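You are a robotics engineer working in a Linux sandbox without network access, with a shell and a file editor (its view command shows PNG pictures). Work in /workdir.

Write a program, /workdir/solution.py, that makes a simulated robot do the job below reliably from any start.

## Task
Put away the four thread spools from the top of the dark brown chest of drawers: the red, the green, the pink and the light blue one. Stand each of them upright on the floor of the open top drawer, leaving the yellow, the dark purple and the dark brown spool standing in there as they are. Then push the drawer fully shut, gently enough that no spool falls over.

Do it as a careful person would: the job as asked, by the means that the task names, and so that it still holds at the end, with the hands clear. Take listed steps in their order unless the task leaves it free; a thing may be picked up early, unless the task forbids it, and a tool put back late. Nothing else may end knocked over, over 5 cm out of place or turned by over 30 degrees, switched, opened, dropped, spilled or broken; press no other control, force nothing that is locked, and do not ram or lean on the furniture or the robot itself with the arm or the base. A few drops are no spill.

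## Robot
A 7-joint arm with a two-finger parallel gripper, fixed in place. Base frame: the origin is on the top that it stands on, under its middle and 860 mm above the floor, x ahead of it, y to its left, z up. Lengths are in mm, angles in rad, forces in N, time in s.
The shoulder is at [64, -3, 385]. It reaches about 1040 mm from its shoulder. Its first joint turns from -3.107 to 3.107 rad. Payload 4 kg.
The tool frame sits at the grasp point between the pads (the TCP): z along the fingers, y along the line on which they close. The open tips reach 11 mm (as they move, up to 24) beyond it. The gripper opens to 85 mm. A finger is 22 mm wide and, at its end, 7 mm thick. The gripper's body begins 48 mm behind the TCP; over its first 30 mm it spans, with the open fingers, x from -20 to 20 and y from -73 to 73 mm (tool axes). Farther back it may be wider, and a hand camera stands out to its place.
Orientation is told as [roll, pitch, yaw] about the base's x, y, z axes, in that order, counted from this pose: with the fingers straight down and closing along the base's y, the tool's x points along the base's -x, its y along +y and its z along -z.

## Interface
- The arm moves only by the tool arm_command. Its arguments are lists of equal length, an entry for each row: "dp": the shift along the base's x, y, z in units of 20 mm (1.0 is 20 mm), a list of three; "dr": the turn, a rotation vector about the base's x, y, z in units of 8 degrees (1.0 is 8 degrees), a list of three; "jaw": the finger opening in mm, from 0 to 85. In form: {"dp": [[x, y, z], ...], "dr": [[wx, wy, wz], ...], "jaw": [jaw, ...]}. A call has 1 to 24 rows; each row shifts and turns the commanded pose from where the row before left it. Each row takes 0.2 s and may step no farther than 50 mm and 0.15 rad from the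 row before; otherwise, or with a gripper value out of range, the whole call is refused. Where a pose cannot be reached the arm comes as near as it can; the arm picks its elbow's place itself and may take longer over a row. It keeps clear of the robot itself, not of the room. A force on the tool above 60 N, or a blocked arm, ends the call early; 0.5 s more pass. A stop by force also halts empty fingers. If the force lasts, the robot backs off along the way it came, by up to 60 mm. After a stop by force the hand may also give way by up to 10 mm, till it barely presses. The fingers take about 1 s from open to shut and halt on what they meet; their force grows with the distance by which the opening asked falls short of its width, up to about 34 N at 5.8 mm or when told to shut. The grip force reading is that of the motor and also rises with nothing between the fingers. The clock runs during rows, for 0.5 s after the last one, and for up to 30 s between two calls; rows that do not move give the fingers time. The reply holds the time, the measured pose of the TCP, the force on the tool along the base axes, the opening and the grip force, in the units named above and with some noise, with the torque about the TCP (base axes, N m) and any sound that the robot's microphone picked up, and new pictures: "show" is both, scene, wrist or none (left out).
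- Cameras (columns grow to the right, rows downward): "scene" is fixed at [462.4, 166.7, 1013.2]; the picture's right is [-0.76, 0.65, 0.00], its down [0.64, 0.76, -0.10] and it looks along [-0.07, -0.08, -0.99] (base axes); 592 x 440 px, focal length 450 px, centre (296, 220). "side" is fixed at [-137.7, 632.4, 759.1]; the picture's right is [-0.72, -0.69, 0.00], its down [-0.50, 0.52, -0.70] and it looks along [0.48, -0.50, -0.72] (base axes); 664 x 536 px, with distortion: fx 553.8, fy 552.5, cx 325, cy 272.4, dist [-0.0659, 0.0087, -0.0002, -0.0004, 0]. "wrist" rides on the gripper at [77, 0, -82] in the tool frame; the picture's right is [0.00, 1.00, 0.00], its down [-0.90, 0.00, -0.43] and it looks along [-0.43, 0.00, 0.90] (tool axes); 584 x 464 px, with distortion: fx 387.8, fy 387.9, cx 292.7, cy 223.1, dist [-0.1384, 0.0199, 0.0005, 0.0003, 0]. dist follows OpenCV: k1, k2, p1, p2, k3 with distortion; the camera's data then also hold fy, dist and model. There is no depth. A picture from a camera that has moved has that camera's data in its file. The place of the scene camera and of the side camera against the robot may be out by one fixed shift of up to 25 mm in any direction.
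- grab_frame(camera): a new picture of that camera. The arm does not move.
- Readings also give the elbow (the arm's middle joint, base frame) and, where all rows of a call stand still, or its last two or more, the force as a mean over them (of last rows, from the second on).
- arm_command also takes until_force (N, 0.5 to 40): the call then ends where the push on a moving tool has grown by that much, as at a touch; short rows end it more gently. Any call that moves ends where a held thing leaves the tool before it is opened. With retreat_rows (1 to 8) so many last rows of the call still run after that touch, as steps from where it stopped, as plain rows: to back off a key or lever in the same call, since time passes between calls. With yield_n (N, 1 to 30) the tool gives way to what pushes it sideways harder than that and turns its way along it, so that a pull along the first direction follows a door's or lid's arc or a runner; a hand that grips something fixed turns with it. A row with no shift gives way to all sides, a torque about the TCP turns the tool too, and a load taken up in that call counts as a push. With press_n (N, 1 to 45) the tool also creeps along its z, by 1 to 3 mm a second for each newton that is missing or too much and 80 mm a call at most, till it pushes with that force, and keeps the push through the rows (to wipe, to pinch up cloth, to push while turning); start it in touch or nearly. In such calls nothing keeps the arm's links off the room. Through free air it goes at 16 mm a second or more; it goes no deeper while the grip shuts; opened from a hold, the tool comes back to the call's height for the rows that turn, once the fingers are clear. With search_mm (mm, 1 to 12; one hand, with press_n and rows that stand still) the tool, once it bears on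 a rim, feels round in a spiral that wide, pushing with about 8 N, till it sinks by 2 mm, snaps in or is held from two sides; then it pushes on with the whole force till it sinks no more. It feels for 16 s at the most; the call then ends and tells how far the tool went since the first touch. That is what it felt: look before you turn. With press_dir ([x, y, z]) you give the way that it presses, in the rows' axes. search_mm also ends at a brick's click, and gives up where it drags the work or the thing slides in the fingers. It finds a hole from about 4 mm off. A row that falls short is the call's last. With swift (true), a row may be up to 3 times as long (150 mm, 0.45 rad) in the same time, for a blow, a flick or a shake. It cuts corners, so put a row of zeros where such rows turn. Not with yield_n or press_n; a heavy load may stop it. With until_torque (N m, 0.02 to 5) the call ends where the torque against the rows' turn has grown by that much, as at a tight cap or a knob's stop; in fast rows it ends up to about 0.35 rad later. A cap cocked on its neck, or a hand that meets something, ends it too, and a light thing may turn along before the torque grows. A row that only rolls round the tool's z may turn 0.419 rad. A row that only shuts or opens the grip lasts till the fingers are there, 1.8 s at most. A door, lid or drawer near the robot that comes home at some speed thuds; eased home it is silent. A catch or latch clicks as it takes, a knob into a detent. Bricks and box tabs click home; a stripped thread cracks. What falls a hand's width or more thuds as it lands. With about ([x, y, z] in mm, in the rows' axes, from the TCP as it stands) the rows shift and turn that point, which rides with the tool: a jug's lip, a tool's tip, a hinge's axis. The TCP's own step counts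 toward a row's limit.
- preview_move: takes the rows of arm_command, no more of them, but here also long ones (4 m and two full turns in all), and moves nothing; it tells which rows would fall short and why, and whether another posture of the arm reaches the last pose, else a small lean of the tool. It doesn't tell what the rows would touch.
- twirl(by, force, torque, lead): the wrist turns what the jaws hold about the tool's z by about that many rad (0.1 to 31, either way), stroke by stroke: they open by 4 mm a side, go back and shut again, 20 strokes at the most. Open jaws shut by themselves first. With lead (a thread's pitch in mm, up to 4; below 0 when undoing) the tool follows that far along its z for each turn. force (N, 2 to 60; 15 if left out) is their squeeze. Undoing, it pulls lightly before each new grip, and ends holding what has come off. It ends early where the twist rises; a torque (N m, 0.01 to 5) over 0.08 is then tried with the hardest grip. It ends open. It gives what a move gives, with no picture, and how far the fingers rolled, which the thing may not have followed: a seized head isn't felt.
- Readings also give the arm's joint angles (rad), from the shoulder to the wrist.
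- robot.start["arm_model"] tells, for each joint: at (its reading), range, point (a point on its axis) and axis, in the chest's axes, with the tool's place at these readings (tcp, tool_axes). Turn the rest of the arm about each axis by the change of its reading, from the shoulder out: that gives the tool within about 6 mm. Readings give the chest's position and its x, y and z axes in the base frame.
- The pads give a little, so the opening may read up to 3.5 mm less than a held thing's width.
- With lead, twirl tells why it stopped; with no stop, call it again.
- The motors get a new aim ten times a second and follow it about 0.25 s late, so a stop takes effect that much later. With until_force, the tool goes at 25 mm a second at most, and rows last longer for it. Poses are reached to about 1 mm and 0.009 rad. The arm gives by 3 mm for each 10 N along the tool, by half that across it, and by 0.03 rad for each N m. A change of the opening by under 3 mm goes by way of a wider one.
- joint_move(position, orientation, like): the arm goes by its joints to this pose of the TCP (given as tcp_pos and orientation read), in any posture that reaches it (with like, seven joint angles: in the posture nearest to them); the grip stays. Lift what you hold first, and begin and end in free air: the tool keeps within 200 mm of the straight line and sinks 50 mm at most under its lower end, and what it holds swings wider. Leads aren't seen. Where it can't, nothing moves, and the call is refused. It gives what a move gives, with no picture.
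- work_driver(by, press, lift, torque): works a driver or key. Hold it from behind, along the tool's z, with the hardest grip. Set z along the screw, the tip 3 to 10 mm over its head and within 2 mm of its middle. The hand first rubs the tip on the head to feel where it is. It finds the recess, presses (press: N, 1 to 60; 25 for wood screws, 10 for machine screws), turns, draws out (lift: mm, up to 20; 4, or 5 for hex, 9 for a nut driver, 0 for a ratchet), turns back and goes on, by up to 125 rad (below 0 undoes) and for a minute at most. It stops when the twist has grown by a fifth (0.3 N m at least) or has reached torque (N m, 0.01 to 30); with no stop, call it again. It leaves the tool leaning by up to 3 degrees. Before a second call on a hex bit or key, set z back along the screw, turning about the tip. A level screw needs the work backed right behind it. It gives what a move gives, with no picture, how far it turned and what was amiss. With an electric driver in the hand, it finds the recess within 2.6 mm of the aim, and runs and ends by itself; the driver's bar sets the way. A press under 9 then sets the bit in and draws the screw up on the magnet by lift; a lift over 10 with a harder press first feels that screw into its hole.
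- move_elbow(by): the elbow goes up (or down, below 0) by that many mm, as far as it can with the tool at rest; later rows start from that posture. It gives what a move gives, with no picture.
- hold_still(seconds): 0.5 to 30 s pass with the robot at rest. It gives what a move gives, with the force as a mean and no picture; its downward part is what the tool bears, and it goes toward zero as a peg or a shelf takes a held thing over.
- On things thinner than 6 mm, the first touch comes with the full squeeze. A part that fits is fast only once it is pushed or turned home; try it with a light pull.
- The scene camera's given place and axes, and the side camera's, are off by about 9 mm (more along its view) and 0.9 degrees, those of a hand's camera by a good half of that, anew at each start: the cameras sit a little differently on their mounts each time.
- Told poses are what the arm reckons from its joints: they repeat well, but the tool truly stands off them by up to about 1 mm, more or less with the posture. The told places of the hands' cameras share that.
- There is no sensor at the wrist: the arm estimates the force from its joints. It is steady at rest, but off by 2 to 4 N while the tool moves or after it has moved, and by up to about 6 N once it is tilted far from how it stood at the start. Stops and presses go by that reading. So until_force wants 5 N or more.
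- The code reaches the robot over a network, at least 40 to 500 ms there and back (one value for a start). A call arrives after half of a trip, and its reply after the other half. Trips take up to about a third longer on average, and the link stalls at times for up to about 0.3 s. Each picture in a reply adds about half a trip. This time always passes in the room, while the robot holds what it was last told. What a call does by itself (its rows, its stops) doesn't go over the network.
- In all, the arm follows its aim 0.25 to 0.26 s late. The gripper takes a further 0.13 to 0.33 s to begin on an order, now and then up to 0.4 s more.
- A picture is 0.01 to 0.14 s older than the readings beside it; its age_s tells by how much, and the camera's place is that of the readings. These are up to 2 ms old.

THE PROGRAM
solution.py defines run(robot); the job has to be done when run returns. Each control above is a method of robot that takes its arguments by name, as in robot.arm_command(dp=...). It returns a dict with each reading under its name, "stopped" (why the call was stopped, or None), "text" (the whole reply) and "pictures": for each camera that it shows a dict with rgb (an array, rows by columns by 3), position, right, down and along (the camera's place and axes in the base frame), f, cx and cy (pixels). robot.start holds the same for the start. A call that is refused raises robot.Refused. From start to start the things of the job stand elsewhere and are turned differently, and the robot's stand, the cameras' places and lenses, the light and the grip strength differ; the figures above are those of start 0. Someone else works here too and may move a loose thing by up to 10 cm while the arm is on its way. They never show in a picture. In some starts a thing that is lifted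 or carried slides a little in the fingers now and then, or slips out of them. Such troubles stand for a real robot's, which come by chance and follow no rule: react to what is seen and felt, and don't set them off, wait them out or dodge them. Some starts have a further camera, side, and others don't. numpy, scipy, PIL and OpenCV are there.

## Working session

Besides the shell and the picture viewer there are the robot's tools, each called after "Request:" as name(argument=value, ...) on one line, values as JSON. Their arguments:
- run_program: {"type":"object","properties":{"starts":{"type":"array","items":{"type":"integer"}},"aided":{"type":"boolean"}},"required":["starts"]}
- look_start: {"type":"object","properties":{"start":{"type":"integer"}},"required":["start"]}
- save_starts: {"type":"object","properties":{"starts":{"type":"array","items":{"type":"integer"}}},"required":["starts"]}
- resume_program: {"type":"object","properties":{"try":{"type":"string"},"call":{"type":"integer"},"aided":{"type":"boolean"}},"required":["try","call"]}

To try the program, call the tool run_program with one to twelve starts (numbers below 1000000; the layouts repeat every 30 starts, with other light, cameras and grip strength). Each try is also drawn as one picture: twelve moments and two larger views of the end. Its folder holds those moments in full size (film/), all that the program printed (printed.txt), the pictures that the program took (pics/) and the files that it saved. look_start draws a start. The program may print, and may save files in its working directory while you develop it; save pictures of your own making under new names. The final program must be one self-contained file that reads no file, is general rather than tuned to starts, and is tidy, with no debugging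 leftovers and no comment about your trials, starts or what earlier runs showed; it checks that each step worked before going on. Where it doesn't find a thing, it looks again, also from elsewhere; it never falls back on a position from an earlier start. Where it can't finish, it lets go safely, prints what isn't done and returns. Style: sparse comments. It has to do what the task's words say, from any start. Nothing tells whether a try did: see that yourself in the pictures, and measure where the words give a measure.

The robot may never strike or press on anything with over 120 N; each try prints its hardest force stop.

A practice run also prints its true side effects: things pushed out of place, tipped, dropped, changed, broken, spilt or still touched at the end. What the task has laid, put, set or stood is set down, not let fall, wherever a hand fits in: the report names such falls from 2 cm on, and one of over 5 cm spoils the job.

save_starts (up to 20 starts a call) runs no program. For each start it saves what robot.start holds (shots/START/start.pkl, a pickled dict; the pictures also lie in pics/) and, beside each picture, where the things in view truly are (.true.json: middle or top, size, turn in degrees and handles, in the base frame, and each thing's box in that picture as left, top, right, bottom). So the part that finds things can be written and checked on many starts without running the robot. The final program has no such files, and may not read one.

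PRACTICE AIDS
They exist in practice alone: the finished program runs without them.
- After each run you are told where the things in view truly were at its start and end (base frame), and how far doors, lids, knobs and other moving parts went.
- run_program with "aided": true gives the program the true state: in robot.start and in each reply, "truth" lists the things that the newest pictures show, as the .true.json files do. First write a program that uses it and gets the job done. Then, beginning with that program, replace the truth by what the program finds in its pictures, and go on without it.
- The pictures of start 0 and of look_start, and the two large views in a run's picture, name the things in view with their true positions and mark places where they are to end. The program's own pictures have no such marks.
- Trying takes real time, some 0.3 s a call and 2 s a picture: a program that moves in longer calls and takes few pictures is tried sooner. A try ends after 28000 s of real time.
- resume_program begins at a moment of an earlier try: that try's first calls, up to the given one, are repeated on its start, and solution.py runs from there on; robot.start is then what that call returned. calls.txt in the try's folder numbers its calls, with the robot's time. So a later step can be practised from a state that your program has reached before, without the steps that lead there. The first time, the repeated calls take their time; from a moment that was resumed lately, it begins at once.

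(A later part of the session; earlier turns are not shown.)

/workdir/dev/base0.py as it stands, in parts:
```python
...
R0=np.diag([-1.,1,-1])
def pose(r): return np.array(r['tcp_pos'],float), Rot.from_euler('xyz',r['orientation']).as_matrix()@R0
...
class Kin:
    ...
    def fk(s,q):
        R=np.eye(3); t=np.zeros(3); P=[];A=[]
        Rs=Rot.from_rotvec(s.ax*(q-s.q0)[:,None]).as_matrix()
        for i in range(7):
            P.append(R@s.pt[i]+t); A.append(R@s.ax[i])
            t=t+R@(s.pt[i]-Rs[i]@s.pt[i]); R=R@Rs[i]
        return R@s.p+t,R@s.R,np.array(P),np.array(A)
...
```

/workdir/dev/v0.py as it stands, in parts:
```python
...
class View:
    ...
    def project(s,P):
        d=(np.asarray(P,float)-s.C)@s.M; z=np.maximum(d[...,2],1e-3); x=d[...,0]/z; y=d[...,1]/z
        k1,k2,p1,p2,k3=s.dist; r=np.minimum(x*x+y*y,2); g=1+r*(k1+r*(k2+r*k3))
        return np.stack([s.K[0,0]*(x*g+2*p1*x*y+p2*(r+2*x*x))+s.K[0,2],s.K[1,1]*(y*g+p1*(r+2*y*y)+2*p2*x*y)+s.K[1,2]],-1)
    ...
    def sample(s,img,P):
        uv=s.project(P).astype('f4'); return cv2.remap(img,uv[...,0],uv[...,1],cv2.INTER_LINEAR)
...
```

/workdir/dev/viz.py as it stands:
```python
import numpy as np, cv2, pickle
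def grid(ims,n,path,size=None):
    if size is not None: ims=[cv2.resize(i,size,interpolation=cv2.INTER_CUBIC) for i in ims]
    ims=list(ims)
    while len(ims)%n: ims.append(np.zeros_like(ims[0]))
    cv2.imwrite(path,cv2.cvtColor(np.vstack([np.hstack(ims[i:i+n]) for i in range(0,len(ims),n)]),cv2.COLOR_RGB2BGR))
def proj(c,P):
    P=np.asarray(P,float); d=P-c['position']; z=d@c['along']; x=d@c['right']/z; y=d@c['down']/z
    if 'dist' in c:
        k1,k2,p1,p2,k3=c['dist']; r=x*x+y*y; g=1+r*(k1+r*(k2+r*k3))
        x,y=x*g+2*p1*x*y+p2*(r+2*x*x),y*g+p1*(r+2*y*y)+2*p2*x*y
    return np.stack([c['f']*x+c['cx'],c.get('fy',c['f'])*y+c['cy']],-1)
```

View /workdir/m1.png

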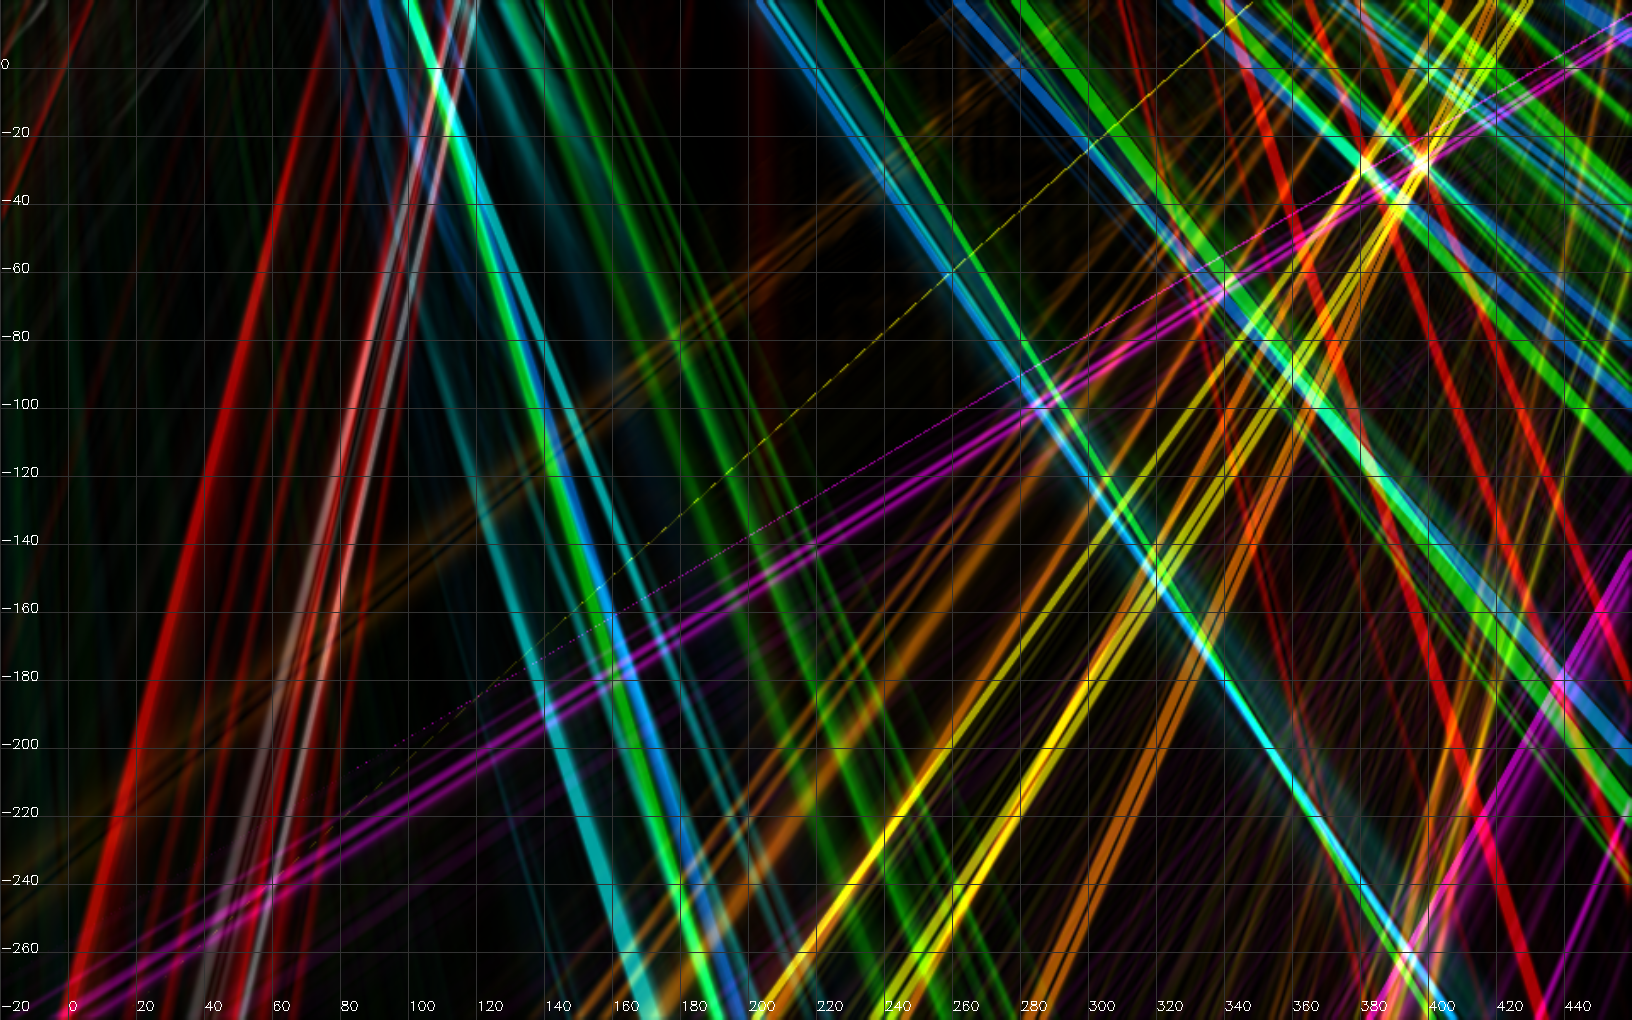

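View /workdir/m2.png

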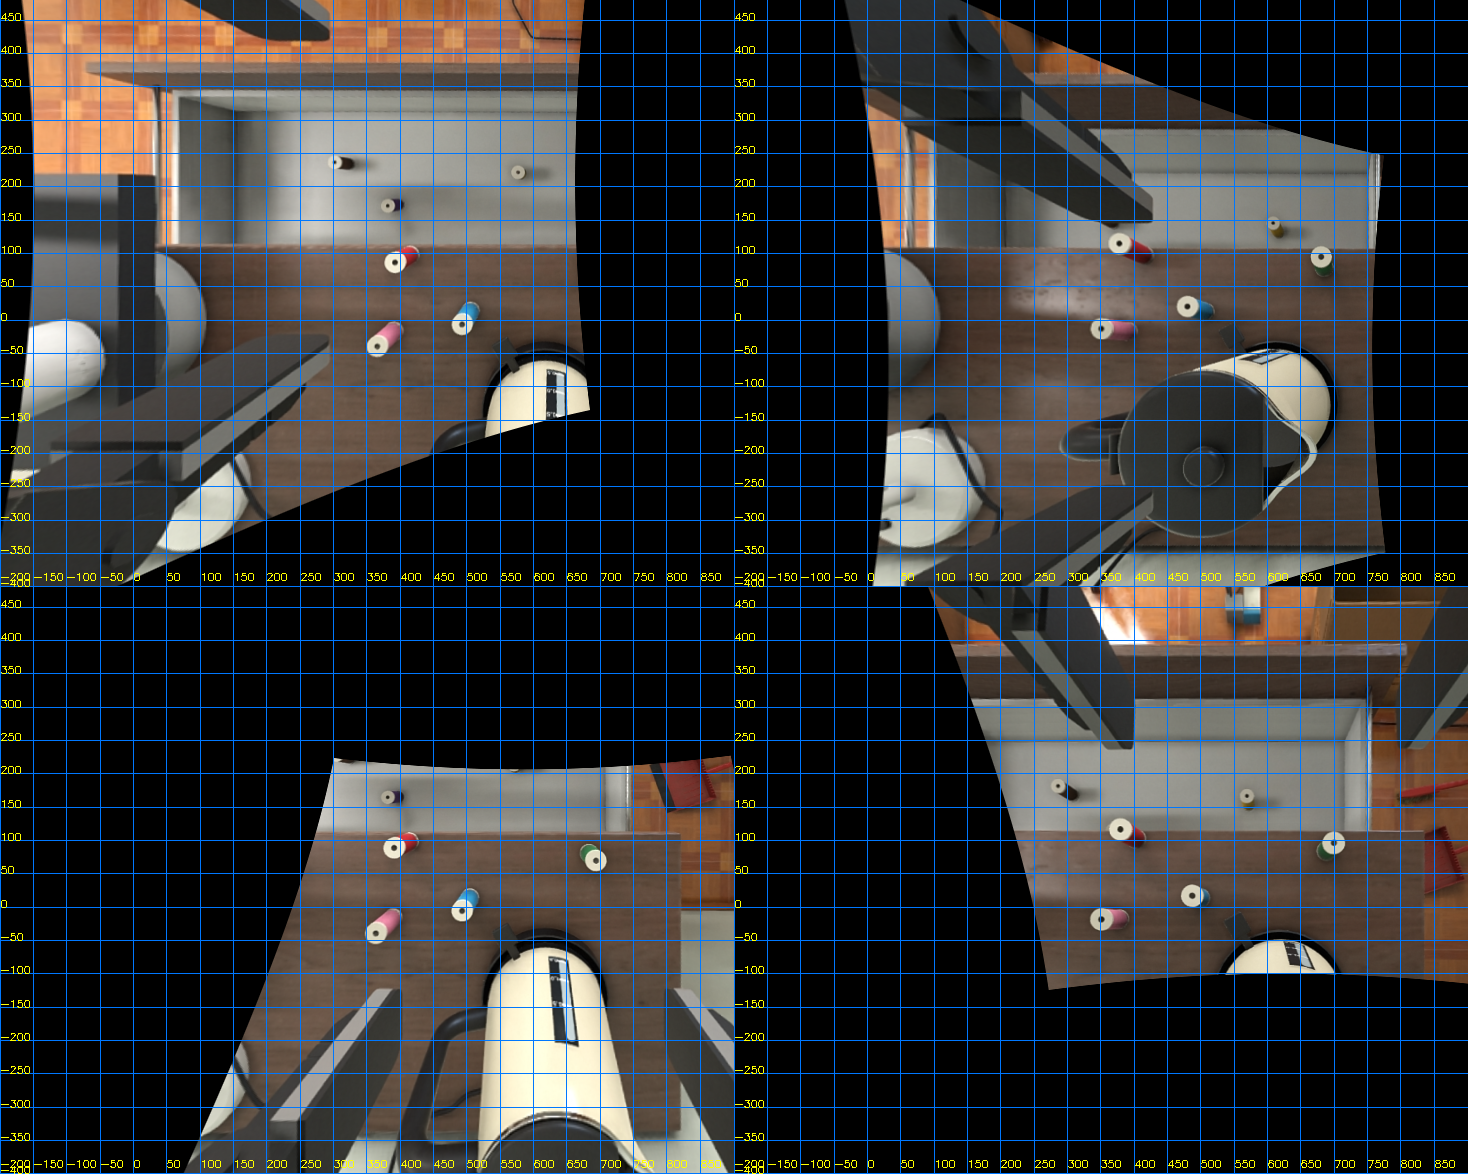

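```bash
cd /workdir; python3 - <<'E'
import sys; sys.path.insert(0,'dev')
from v0 import *
import viz
fix=pickle.load(open('dev/fix0.pkl','rb'))
L=pickle.load(open('runs/004_start0/log.pkl','rb'))+pickle.load(open('runs/005_start0/log.pkl','rb'))
V={n:View(g['pictures'][c],fix) for n,c,g,r in L if c=='wrist'}
st=pickle.load(open('shots/0/start.pkl','rb'))
V['side']=View(st['pictures']['side']); V['scene']=View(st['pictures']['scene'])
V['s7']=View(pickle.load(open('shots/10/start.pkl','rb'))['pictures']['side']); V['s1']=View(pickle.load(open('shots/21/start.pkl','rb'))['pictures']['side'])
a=np.linspace(0,2*np.pi,60); circ=lambda x,y,z,r: np.c_[x+r*np.cos(a),y+r*np.sin(a),0*a+z]
def rect(x0,x1,y0,y1,z): 
    P=np.array([[x0,y0,z],[x1,y0,z],[x1,y1,z],[x0,y1,z],[x0,y0,z]],float); return np.concatenate([np.linspace(P[i],P[i+1],20) for i in range(4)])
K=np.array([618,-120,0.])
C=[circ(618,-120,0,90),circ(618,-120,23,88),circ(618,-120,25,78),circ(618,-120,212,62),circ(631,-120,238,12),
 K+np.array([[-72,0,58],[-115,0,62],[-128,0,80],[-125,0,129],[-120,0,180],[-108,0,197],[-62,0,197]]),K+np.array([[55,-28,212],[78,0,212],[55,28,212]]),
 circ(560,-19,42,14),rect(-120,820,-340,110,0),rect(-100,800,380,398,-27),rect(-68,768,16,370,-217),rect(-68,768,16,370,-100),rect(-100,130,-70,210,95),rect(-100,130,-70,210,65),circ(0,0,0,110),circ(-40,160,95,45),circ(-40,160,300,28),circ(90,-245,20,85)]
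ims=[]
for n in ['d','e','b','side','s7','s1']:
    v=V[n]; im=cv2.resize(v.rgb,None,fx=2,fy=2)
    for c in C: cv2.polylines(im,[np.int32((v.project(c)+.25)*2)],False,(0,255,0),1)
    ims.append(im)
viz.grid(ims,3,'m1.png',(660,530))
E
```

```text
(no output)
```

View /workdir/m1.png

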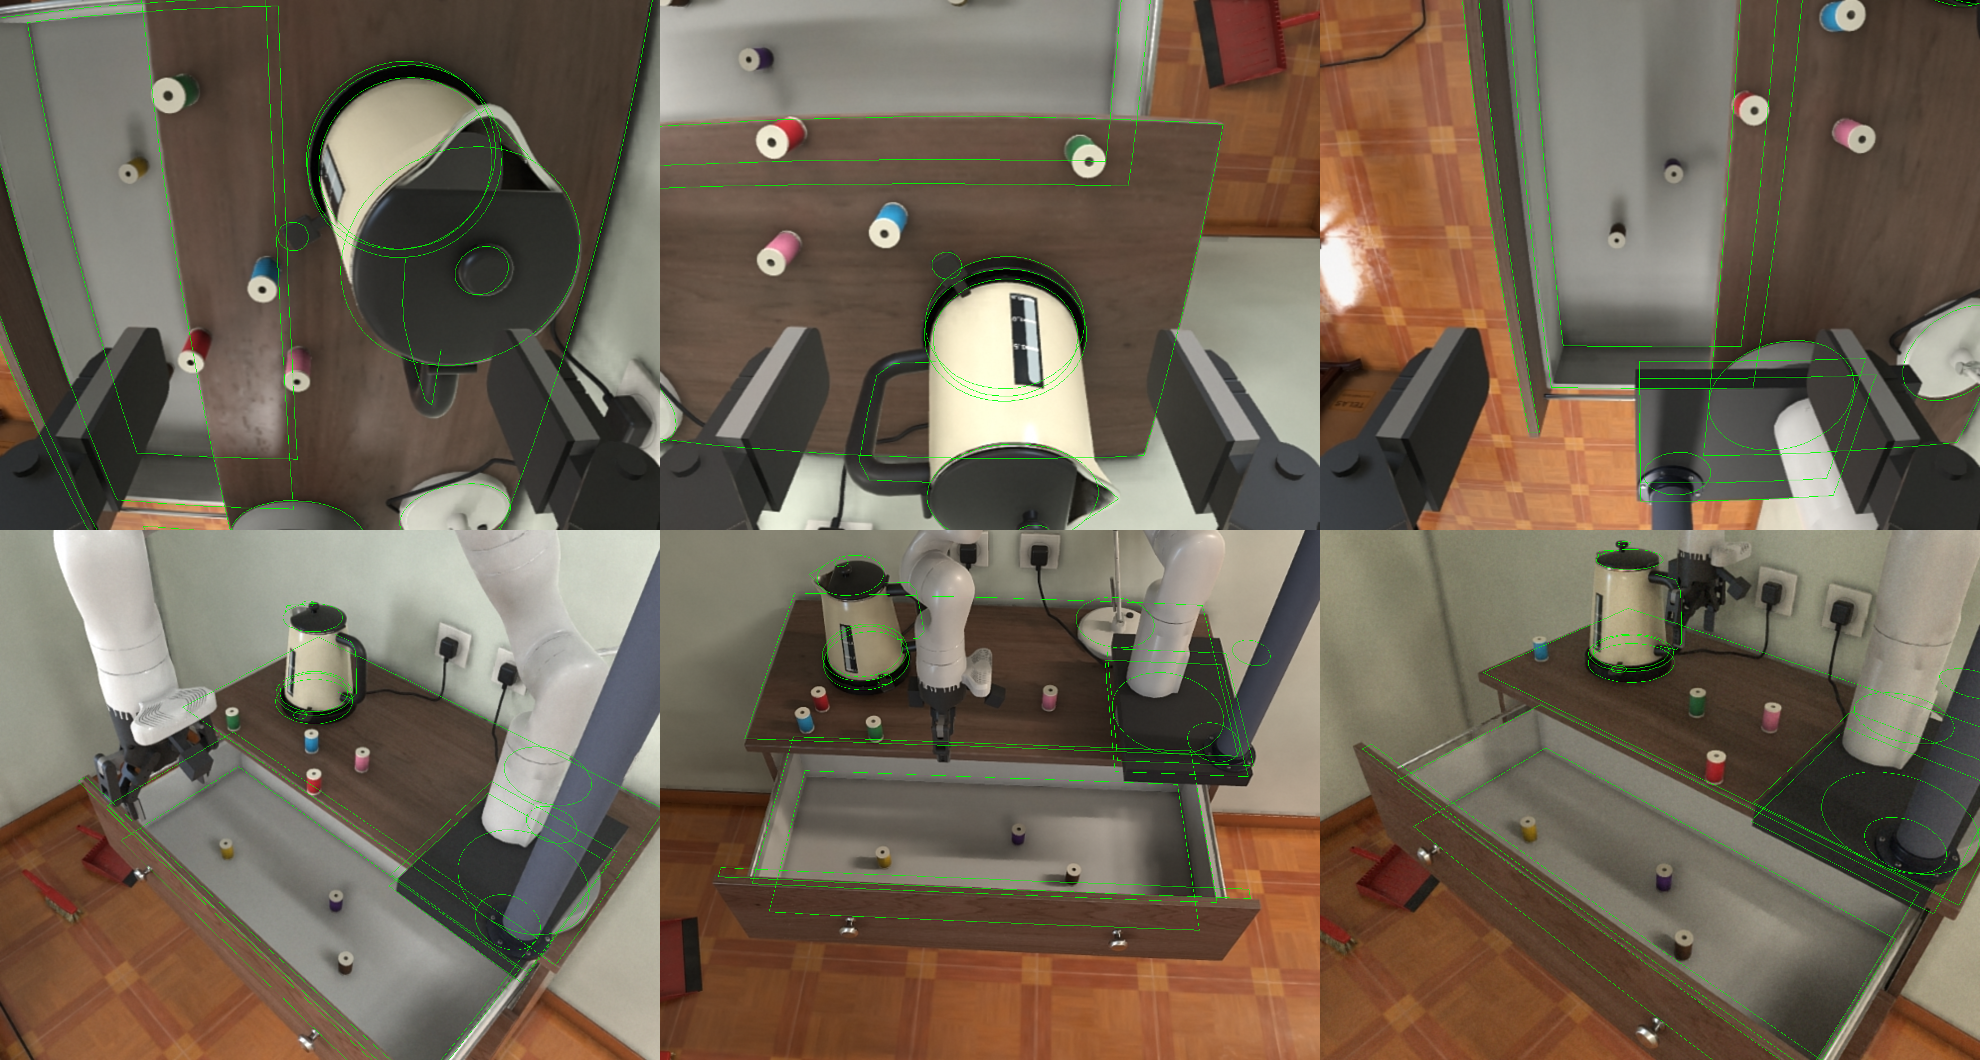

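```bash
cd /workdir; cat > dev/truth.py <<'E'
import json, numpy as np, pickle
def load(s):
    d=pickle.load(open(f'/workdir/shots/{s}/start.pkl','rb'))
    t=json.load(open(f'/workdir/shots/{s}/pics/000_scene.true.json'))['things']
    ins=[x for x in t if x['name']=='top chest drawer inside'][0]
    a=(np.radians(ins['yaw']-180)+np.pi)%(2*np.pi)-np.pi; R=np.array([[np.cos(a),-np.sin(a),0],[np.sin(a),np.cos(a),0],[0,0,1]])
    mid=np.array(ins['top'])*[1,1,0]-R@[0,193,0]   # point u=0,v=0
    sp=np.array([x['centre'] for x in t if x['name']=='thread spool'][:4])
    return d,a,R,mid,sp
E
python3 - <<'E'
import sys; sys.path.insert(0,'dev')
from v0 import *
from truth import load
def g(u0,u1,v0,v1,z): 
    u,v=np.meshgrid(np.linspace(u0,u1,30),np.linspace(v0,v1,20)); return np.dstack([u,v,0*u+z])
regs={'wood':g(-150,450,-20,80,0),'grey':g(-150,380,150,320,-100),'floor':g(-300,400,450,600,-30),'wall':g(-200,400,-500,-380,0)}
out={}
for s in range(40):
    d,a,R,mid,sp=load(s)
    for cam in ('scene','wrist','side'):
        v=View(d['pictures'][cam])
        for k,P in regs.items():
            c=v.sample(v.rgb,P@R.T+mid).reshape(-1,3).astype(float); c=c[c.min(1)>0]
            if len(c)>200:
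                l=np.log(c+4); out.setdefault((cam,k),[]).append(np.median(np.c_[l[:,0]-l[:,1],l[:,2]-l[:,1],c[:,1]],0))
for k,v in sorted(out.items()):
    v=np.array(v); print(k,len(v),*[np.percentile(v[:,i],[0,10,50,90,100]).round(2) for i in range(3)])
import itertools
for s in range(0,40,3):
    d=load(s)[0]; w=d['pictures']['wrist']; from base0 import pose
    p,R=pose(d); print(s,(R.T@(w['position']-p)).round(1),(R.T@w['along']).round(2),w['f'],w['rgb'].shape,w.get('dist',[0])[0])
E
```

```text
('scene', 'floor') 31 [0.08 0.41 0.43 0.47 0.54] [-0.57 -0.51 -0.43 -0.33 -0.15] [ 59.   74.   89.  117.  141.5]
('scene', 'grey') 40 [-0.05 -0.04 -0.01  0.04  0.07] [-0.12 -0.1  -0.04 -0.02  0.03] [ 81.  102.9 117.  146.  156. ]
('scene', 'wall') 35 [-0.08 -0.07 -0.03  0.01  0.05] [-0.16 -0.12 -0.07 -0.04 -0.01] [101.  120.8 147.  180.  189. ]
('scene', 'wood') 40 [0.14 0.16 0.21 0.26 0.3 ] [-0.27 -0.25 -0.18 -0.14 -0.1 ] [40.  46.9 56.5 66.3 80. ]
('side', 'floor') 39 [0.25 0.33 0.39 0.47 0.52] [-0.47 -0.44 -0.34 -0.24 -0.18] [ 50.   56.   69.  109.4 134. ]
('side', 'grey') 40 [-0.2  -0.04  0.01  0.06  0.08] [-0.12 -0.09 -0.05 -0.01  0.09] [ 90.   96.  107.  118.2 131. ]
('side', 'wall') 40 [-0.23 -0.07 -0.03  0.02  0.06] [-0.16 -0.13 -0.09 -0.05  0.06] [ 96.   106.45 119.5  136.1  165.  ]
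('side', 'wood') 40 [0.   0.17 0.21 0.26 0.3 ] [-0.27 -0.24 -0.19 -0.14 -0.05] [46.  47.9 54.  62.  68. ]
('wrist', 'floor') 11 [0.13 0.3  0.36 0.44 0.45] [-0.47 -0.46 -0.43 -0.35 -0.15] [50. 58. 63. 74. 83.]
('wrist', 'grey') 27 [-0.05 -0.03  0.01  0.03  0.06] [-0.1  -0.08 -0.05 -0.02  0.03] [105.  110.6 127.  153.2 188. ]
('wrist', 'wall') 15 [-0.08 -0.06 -0.03 -0.02 -0.01] [-0.11 -0.1  -0.08 -0.05 -0.03] [116.  129.2 150.5 186.2 190. ]
('wrist', 'wood') 37 [0.03 0.14 0.2  0.25 0.27] [-0.24 -0.23 -0.16 -0.09 -0.06] [ 38.   56.   64.   75.4 105. ]
0 [ 78.1  -0.8 -81.9] [-0.43 -0.    0.9 ] 387.8 (464, 584, 3) -0.1384
3 [ 78.8  -1.2 -82.1] [-0.43  0.    0.9 ] 387.8 (464, 584, 3) -0.1384
6 [ 75.4  -0.1 -81.8] [-0.43  0.    0.9 ] 387.8 (464, 584, 3) -0.1384
9 [ 75.3  -0.6 -81.6] [-0.43  0.    0.9 ] 387.8 (464, 584, 3) -0.1384
12 [ 78.2   0.6 -82. ] [-0.43  0.    0.9 ] 387.8 (464, 584, 3) -0.1384
15 [ 74.7  -0.6 -82.1] [-0.43 -0.    0.9 ] 387.8 (464, 584, 3) -0.1384
18 [ 76.2   1.8 -82.1] [-0.43  0.    0.9 ] 387.8 (464, 584, 3) -0.1384
21 [ 76.4   1.4 -81.9] [-0.43 -0.    0.9 ] 387.8 (464, 584, 3) -0.1384
24 [ 79.8   1.  -81.7] [-0.43  0.    0.9 ] 387.8 (464, 584, 3) -0.1384
27 [ 78.7   0.1 -82.2] [-0.43 -0.    0.9 ] 387.8 (464, 584, 3) -0.1384
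30 [ 76.4  -2.5 -82.2] [-0.43  0.    0.9 ] 387.8 (464, 584, 3) -0.1384
33 [ 78.9  -0.5 -82.2] [-0.43 -0.    0.9 ] 387.8 (464, 584, 3) -0.1384
36 [ 77.4  -1.5 -82. ] [-0.43  0.    0.9 ] 387.8 (464, 584, 3) -0.1384
39 [ 78.7  -0.8 -82.1] [-0.43 -0.    0.9 ] 387.8 (464, 584, 3) -0.1384
```

```bash
cd /workdir; python3 - <<'E'
import sys,re,ast; sys.path.insert(0,'dev')
from base0 import *
st=pickle.load(open('shots/0/start.pkl','rb')); k=Kin(st)
for run in ('004','005'):
  prev=None
  for l in open(f'runs/{run}_start0/printed.txt'):
    m=re.findall(r'\[[^\]]*,[^\]]*\]',l)
    if len(m)<3: continue
    p,o,q=[np.array(ast.literal_eval(x)) for x in m[:3]]
    R=Rot.from_euler('xyz',o).as_matrix()@R0
    if l.startswith('go') and prev is not None and np.linalg.norm(prev[0]-p)>30:
        for wt in (np.ones(7),):
            qq=prev[2].copy(); w=Rot.from_matrix(R@prev[1].T).as_rotvec()
            for t in np.linspace(0,1,30):
                pt=prev[0]+(p-prev[0])*t; Rt=Rot.from_rotvec(w*t).as_matrix()@prev[1]
                for it in range(2):
                    a,B,P,A=k.fk(qq); e=np.r_[pt-a,300*Rot.from_matrix(Rt@B.T).as_rotvec()]
                    J=np.vstack([np.cross(A,a-P).T,300*A.T]); qq=qq+J.T@np.linalg.solve(J@J.T+25*np.eye(6),e)
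            print((q-prev[2]).round(2),'err',(qq-q).round(2),'fk',(k.fk(q)[0]-p).round(1))
    prev=(p,R,q)
E
```

```text
[-0.12  0.33  0.04 -0.43 -0.02  0.1   0.16] err [ 0. -0.  0. -0. -0.  0. -0.] fk [-0.  -1.  -0.8]
[-0.46  0.18  0.03 -0.18 -0.03 -0.    0.48] err [ 0.  0.  0. -0. -0.  0.  0.] fk [-0.1 -0.7  0.5]
[ 0.36  0.1   0.11  0.06  0.06 -0.03 -0.34] err [ 0.01 -0.    0.02  0.   -0.02  0.    0.01] fk [-0.8 -0.3 -0.6]
[-0.26  0.03  0.24 -0.36 -0.21  0.38 -0.55] err [-0.01 -0.   -0.02 -0.    0.02 -0.   -0.01] fk [ 0.3 -1.3 -0. ]
[-0.49 -0.6  -0.22  1.2   0.21 -0.64  1.09] err [-0.    0.   -0.01  0.    0.01 -0.   -0.01] fk [ 0.6 -0.5  0.2]
[-0.06  0.21 -0.08  0.02 -0.03 -0.23  0.03] err [ 0.01  0.    0.01  0.   -0.01  0.    0.01] fk [ 0.3 -0.2  0.1]
[-0.02  0.11 -0.03 -0.01  0.   -0.1   0.  ] err [ 0.   -0.    0.    0.   -0.01 -0.    0.01] fk [-0.3  0.1 -0. ]
[ 0.03 -0.14  0.04  0.01  0.02  0.14 -0.02] err [ 0.    0.    0.   -0.   -0.01  0.    0.01] fk [-0.4  0.4  0.1]
[-0.03  0.14 -0.04 -0.01  0.   -0.13  0.  ] err [ 0.   -0.    0.    0.   -0.01 -0.    0.01] fk [ 0.2 -0.3 -0.1]
[ 0.05 -0.33  0.08 -0.01  0.06  0.34 -0.05] err [ 0.01 -0.    0.02  0.   -0.02  0.    0.02] fk [-0.2  0.  -0.2]
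```

```bash
mkdir -p /workdir/dev/parts; cd /workdir; cat > dev/parts/a_head.py <<'E'
"""Put the four thread spools away in the open top drawer and push it shut.

Lengths are in mm and angles in rad, in the robot's base frame unless they are
called local. A hand pose is (x, y, z, heading, tilt): the fingers always close
along a level line, the heading is the side on which the hand camera stands out,
and a positive tilt leans the hand to that side.
"""
import cv2
import numpy as np
from scipy.optimize import least_squares
from scipy.spatial.transform import Rotation

TO_PUT_AWAY = ("red", "green", "pink", "light blue")
# Thread colours as (log R/G, log B/G).
THREADS = {"red": (1.75, 0.2), "green": (-0.95, -0.6), "pink": (0.6, 0.27),
           "light blue": (-1.1, 0.27), "yellow": (0.22, -1.6),
           "dark purple": (0.45, 0.85), "dark brown": (0.4, -0.3)}
RADIUS, HEIGHT, BORE = 14.0, 45.0, 3.8

# The chest's local frame lies at the middle of its top's front edge, y pointing out.
HALF_LENGTH, DEPTH, SLAB = 470.0, 450.0, 22.0
FLOOR, WALL_TOP, HALF_INSIDE = -217.0, -100.0, 418.0
FRONT_TOP, FRONT_THICK, FRONT_SHUT = -27.0, 18.0, -12.0

WIDE, HOLD = 50.0, 18.0
UP = np.array([0.0, 0.0, 1.0])
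LEVEL = np.diag([-1.0, 1.0, -1.0])


class Trouble(Exception):
    """A step that could not be done."""


def wrap(angle):
    return (angle + np.pi) % (2 * np.pi) - np.pi


def spin(angle):
    return Rotation.from_euler("z", angle).as_matrix()


def lattice(*axes):
    return np.stack(np.meshgrid(*axes, indexing="ij"), -1).reshape(-1, len(axes)).astype(float)


def ring(count):
    a = np.linspace(0, 2 * np.pi, count, endpoint=False)
    return np.stack([np.cos(a), np.sin(a), 0 * a], -1)


def tool_axes(pose):
    ch, sh = np.cos(pose[..., 3]), np.sin(pose[..., 3])
    ct, st = np.cos(pose[..., 4]), np.sin(pose[..., 4])
    return np.stack([np.stack([ch * ct, sh * ct, -st], -1), np.stack([sh, -ch, 0 * sh], -1),
                     np.stack([-ch * st, -sh * st, -ct], -1)], -1)


def soft(value, low, high):
    return np.clip((value - low) / (high - low), 0, 1).astype(np.float32)


class Frame:
    """A place and a turn about the vertical."""

    def __init__(self, x, y, yaw):
        self.origin, self.yaw, self.turn = np.array([x, y, 0.0]), yaw, spin(yaw)

    def world(self, points):
        return np.asarray(points, float) @ self.turn.T + self.origin

    def local(self, points):
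        return (np.asarray(points, float) - self.origin) @ self.turn


E
cat > dev/parts/b_view.py <<'E'
class View:
    """A picture with its camera."""

    def __init__(self, picture, jaw=None):
        self.rgb = picture["rgb"]
        self.lens = np.array([[picture["f"], 0, picture["cx"]],
                              [0, picture.get("fy", picture["f"]), picture["cy"]], [0, 0, 1]])
        self.dist = np.array(picture.get("dist", np.zeros(5)), float)
        axes = np.array([picture["right"], picture["down"], picture["along"]], float).T
        self.told = np.array(picture["position"], float), Rotation.from_matrix(axes).as_matrix()
        self.eye, self.axes = self.told
        self.free = np.ones(self.rgb.shape[:2], np.float32)
        self.balance(np.zeros(3))

    def correct(self, mount):
        eye, axes = self.told
        self.eye = eye + axes @ mount[:3]
        self.axes = axes @ Rotation.from_rotvec(mount[3:]).as_matrix()

    def balance(self, cast):
        self.log = np.log(cv2.GaussianBlur(self.rgb.astype(np.float32), (0, 0), 0.7) + 6)
        self.log -= np.float32(cast)
        self.light = self.log.mean(2)
        self.warmth = self.log[..., 0] - self.log[..., 2]
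        self.chroma = self.log[..., ::2] - self.log[..., 1:2]

    def neutral(self):
        """Log colour of the brighter, least warm parts of the picture."""
        bright = (self.light > np.median(self.light)) & (self.rgb.max(2) < 250)
        cool = self.warmth <= np.percentile(self.warmth[bright], 35)
        return np.median(self.log[bright & cool], 0)

    def mask_fingers(self, tcp, axes, jaw):
        rows, cols = self.free.shape
        rays = self.rays(lattice(np.arange(0, rows, 4), np.arange(0, cols, 4))[:, ::-1]) @ axes
        eye = (self.eye - tcp) @ axes
        hidden = np.zeros(len(rays), bool)
        for side in (14, -14):
            hit = eye + rays * ((side - eye[0]) / np.minimum(rays[:, :1], -1e-6))
            reach = np.where(hit[:, 2] > finger_tip(jaw) - 32, 22, 60)
            across = np.abs(hit[:, 1]) - jaw / 2
            hidden |= (hit[:, 2] < finger_tip(jaw) + 5) & (across > -2) & (across < reach)
            hidden |= hit[:, 2] < -44
        small = (~hidden).reshape((rows + 3) // 4, -1).astype(np.float32)
        self.free = cv2.resize(small, (cols, rows), interpolation=cv2.INTER_NEAREST)

    def project(self, points):
        d = (points - self.eye) @ self.axes
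        depth = np.maximum(d[..., 2], 1e-3)
        x, y = d[..., 0] / depth, d[..., 1] / depth
        k1, k2, p1, p2, k3 = self.dist
        r = np.minimum(x * x + y * y, 2)
        gain = 1 + r * (k1 + r * (k2 + r * k3))
        x, y = (x * gain + 2 * p1 * x * y + p2 * (r + 2 * x * x),
                y * gain + 2 * p2 * x * y + p1 * (r + 2 * y * y))
        return np.stack([x, y], -1) * self.lens.diagonal()[:2] + self.lens[:2, 2]

    def rays(self, pixels):
        flat = cv2.undistortPointsIter(np.array(pixels, float).reshape(-1, 1, 2), self.lens,
                                       self.dist, None, None, (3, 20, 1e-6)).reshape(-1, 2)
        return np.c_[flat, np.ones(len(flat))] @ self.axes.T

    def sample(self, image, points):
        """The image's values where the points appear; 0 outside the picture."""
        pixels = np.clip(self.project(points), -9, 9999).reshape(-1, 2).astype(np.float32)
        padded = np.resize(pixels, (len(pixels) // 512 + 1, 512, 2))
        values = cv2.remap(image, padded, None, cv2.INTER_LINEAR)
        values = values.reshape((-1,) + image.shape[2:])[:len(pixels)]
        return values.reshape(points.shape[:-1] + image.shape[2:])

    def sees(self, points):
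        return self.sample(self.free, points) > 0.99


def finger_tip(jaw):
    """How far the finger tips reach beyond the TCP."""
    return 24.0 - 13.0 * (jaw / 85.0) ** 2.6


def locate_chest(views):
    """Rough frame of the chest from its colours, and how well they match (up to 1)."""
    cell = 10.0
    span = np.arange(-1200, 1201, cell)
    ground = lattice(span, span, [0]).reshape(len(span), len(span), 3)
    maps, seen = 0, 0
    for view in views:
        neutral = view.neutral()
        warmth = view.warmth - (neutral[0] - neutral[2])
        wood = soft(warmth, 0.12, 0.25) * soft(warmth, 0.72, 0.58) * soft(
            neutral.mean() - view.light, 0.25, 0.5)
        grey = soft(warmth, 0.25, 0.15) * soft(neutral.mean() - view.light, 0.9, 0.6)
        kinds = np.dstack([wood, grey, soft(warmth, 0.58, 0.72)]) * view.free[..., None]
        maps = maps + view.sample(kinds, ground)
        seen = seen + view.sample(view.free, ground)
    maps = maps / np.maximum(seen, 1)[..., None]

    u, v = np.meshgrid(np.arange(-560, 561, cell), np.arange(-520, 521, cell), indexing="ij")
    top = (np.abs(u) < HALF_LENGTH) & (v < 0) & (v > -DEPTH)
    inside = (np.abs(u) < 360) & (v > 0) & (v < 150)
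    beyond = (v > 360) | ((np.abs(u) > HALF_LENGTH) & (v > -100))
    pattern = np.dstack([np.where(top, 1.0, np.where(v < 150, -1.5, 0)), 1.0 * inside - 0.5 * top,
                         0.5 * beyond - 1.0 * top - 1.0 * inside]).astype(np.float32)
    # The robot stands on the top, which bounds where the chest's origin can lie.
    us, vs = np.arange(-HALF_LENGTH, HALF_LENGTH + 1, cell), np.arange(0, DEPTH + 1, cell)
    area = lattice(np.arange(us[0] + u.min(), us[-1] + u.max() + 1, cell),
                   np.arange(vs[0] + v.min(), vs[-1] + v.max() + 1, cell), [0])
    best = (-np.inf, None)
    for yaw in np.radians(np.arange(-180, 180, 1.5)):
        at = ((area @ spin(yaw).T)[:, 1::-1] - span[0]) / cell
        at = at.reshape(len(us) + u.shape[0] - 1, -1, 2).astype(np.float32)
        match = cv2.matchTemplate(cv2.remap(maps, at, None, cv2.INTER_LINEAR), pattern, cv2.TM_CCORR)
        i, j = np.unravel_index(match.argmax(), match.shape)
        if match[i, j] > best[0]:
            best = match[i, j], Frame(*(spin(yaw) @ [us[i], vs[j], 0])[:2], yaw)
    return best[1], best[0] / (top.sum() + inside.sum())


E
cat > dev/t_chest.py <<'E'
import sys,time; sys.path.insert(0,'/workdir/dev')
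exec(open('dev/parts/a_head.py').read()+open('dev/parts/b_view.py').read())
from truth import load
for s in range(40):
    d,a,R,mid,sp=load(s); o=mid+R@[0,110,0]
    t=time.time(); f,q=locate_chest([View(d['pictures']['scene'])])
    print(s,((f.origin-o)@R)[:2].round(),round(np.degrees(wrap(f.yaw-a)),1),round(float(q),2),end=' | ' if s%4<3 else '\n')
print(time.time()-t)
E
python3 dev/t_chest.py
```

```text
0 [ 10. -20.] 0.0 0.71 | 1 [ 10. -20.] 0.0 0.75 | 2 [ 50. -20.] 0.0 0.52 | 3 [ 30. -10.] 0.0 0.59
4 [  0. -20.] 0.0 0.41 | 5 [40. 10.] 0.0 0.73 | 6 [40.  0.] 0.0 0.56 | 7 [30.  0.] 0.0 0.62
8 [ 40. -10.] 0.0 0.58 | 9 [13.  0.] -1.5 0.74 | 10 [10. 10.] 0.0 0.33 | 11 [30. 20.] 0.0 0.6
12 [20. 20.] 0.0 0.63 | 13 [30.  0.] 0.0 0.54 | 14 [20. 20.] 0.0 0.69 | 15 [50. 10.] 0.0 0.46
16 [30.  0.] 0.0 0.58 | 17 [ 10. -10.] 0.0 0.73 | 18 [10. 30.] 0.0 0.5 | 19 [20. -0.] 0.0 0.61
20 [38. 33.] -3.0 0.43 | 21 [30. 10.] 0.0 0.6 | 22 [37. -1.] 1.5 0.5 | 23 [20. 10.] 0.0 0.69
24 [30. 10.] 0.0 0.62 | 25 [ 40. -10.] 0.0 0.59 | 26 [44. 30.] -1.5 0.51 | 27 [13.  1.] -1.5 0.61
28 [  0. -10.] 0.0 0.63 | 29 [-0. 10.] 0.0 0.65 | 30 [ 10. -20.] 0.0 0.73 | 31 [-10.   0.] 0.0 0.7
32 [ -2. -31.] 1.5 0.78 | 33 [-10.   0.] 0.0 0.73 | 34 [-20.  20.] 0.0 0.47 | 35 [ 20. -10.] 0.0 0.64
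36 [10.  0.] 0.0 0.77 | 37 [40. 30.] 0.0 0.53 | 38 [-10.  20.] 0.0 0.62 | 39 [20. 10.] 0.0 0.54
0.9312491416931152
```

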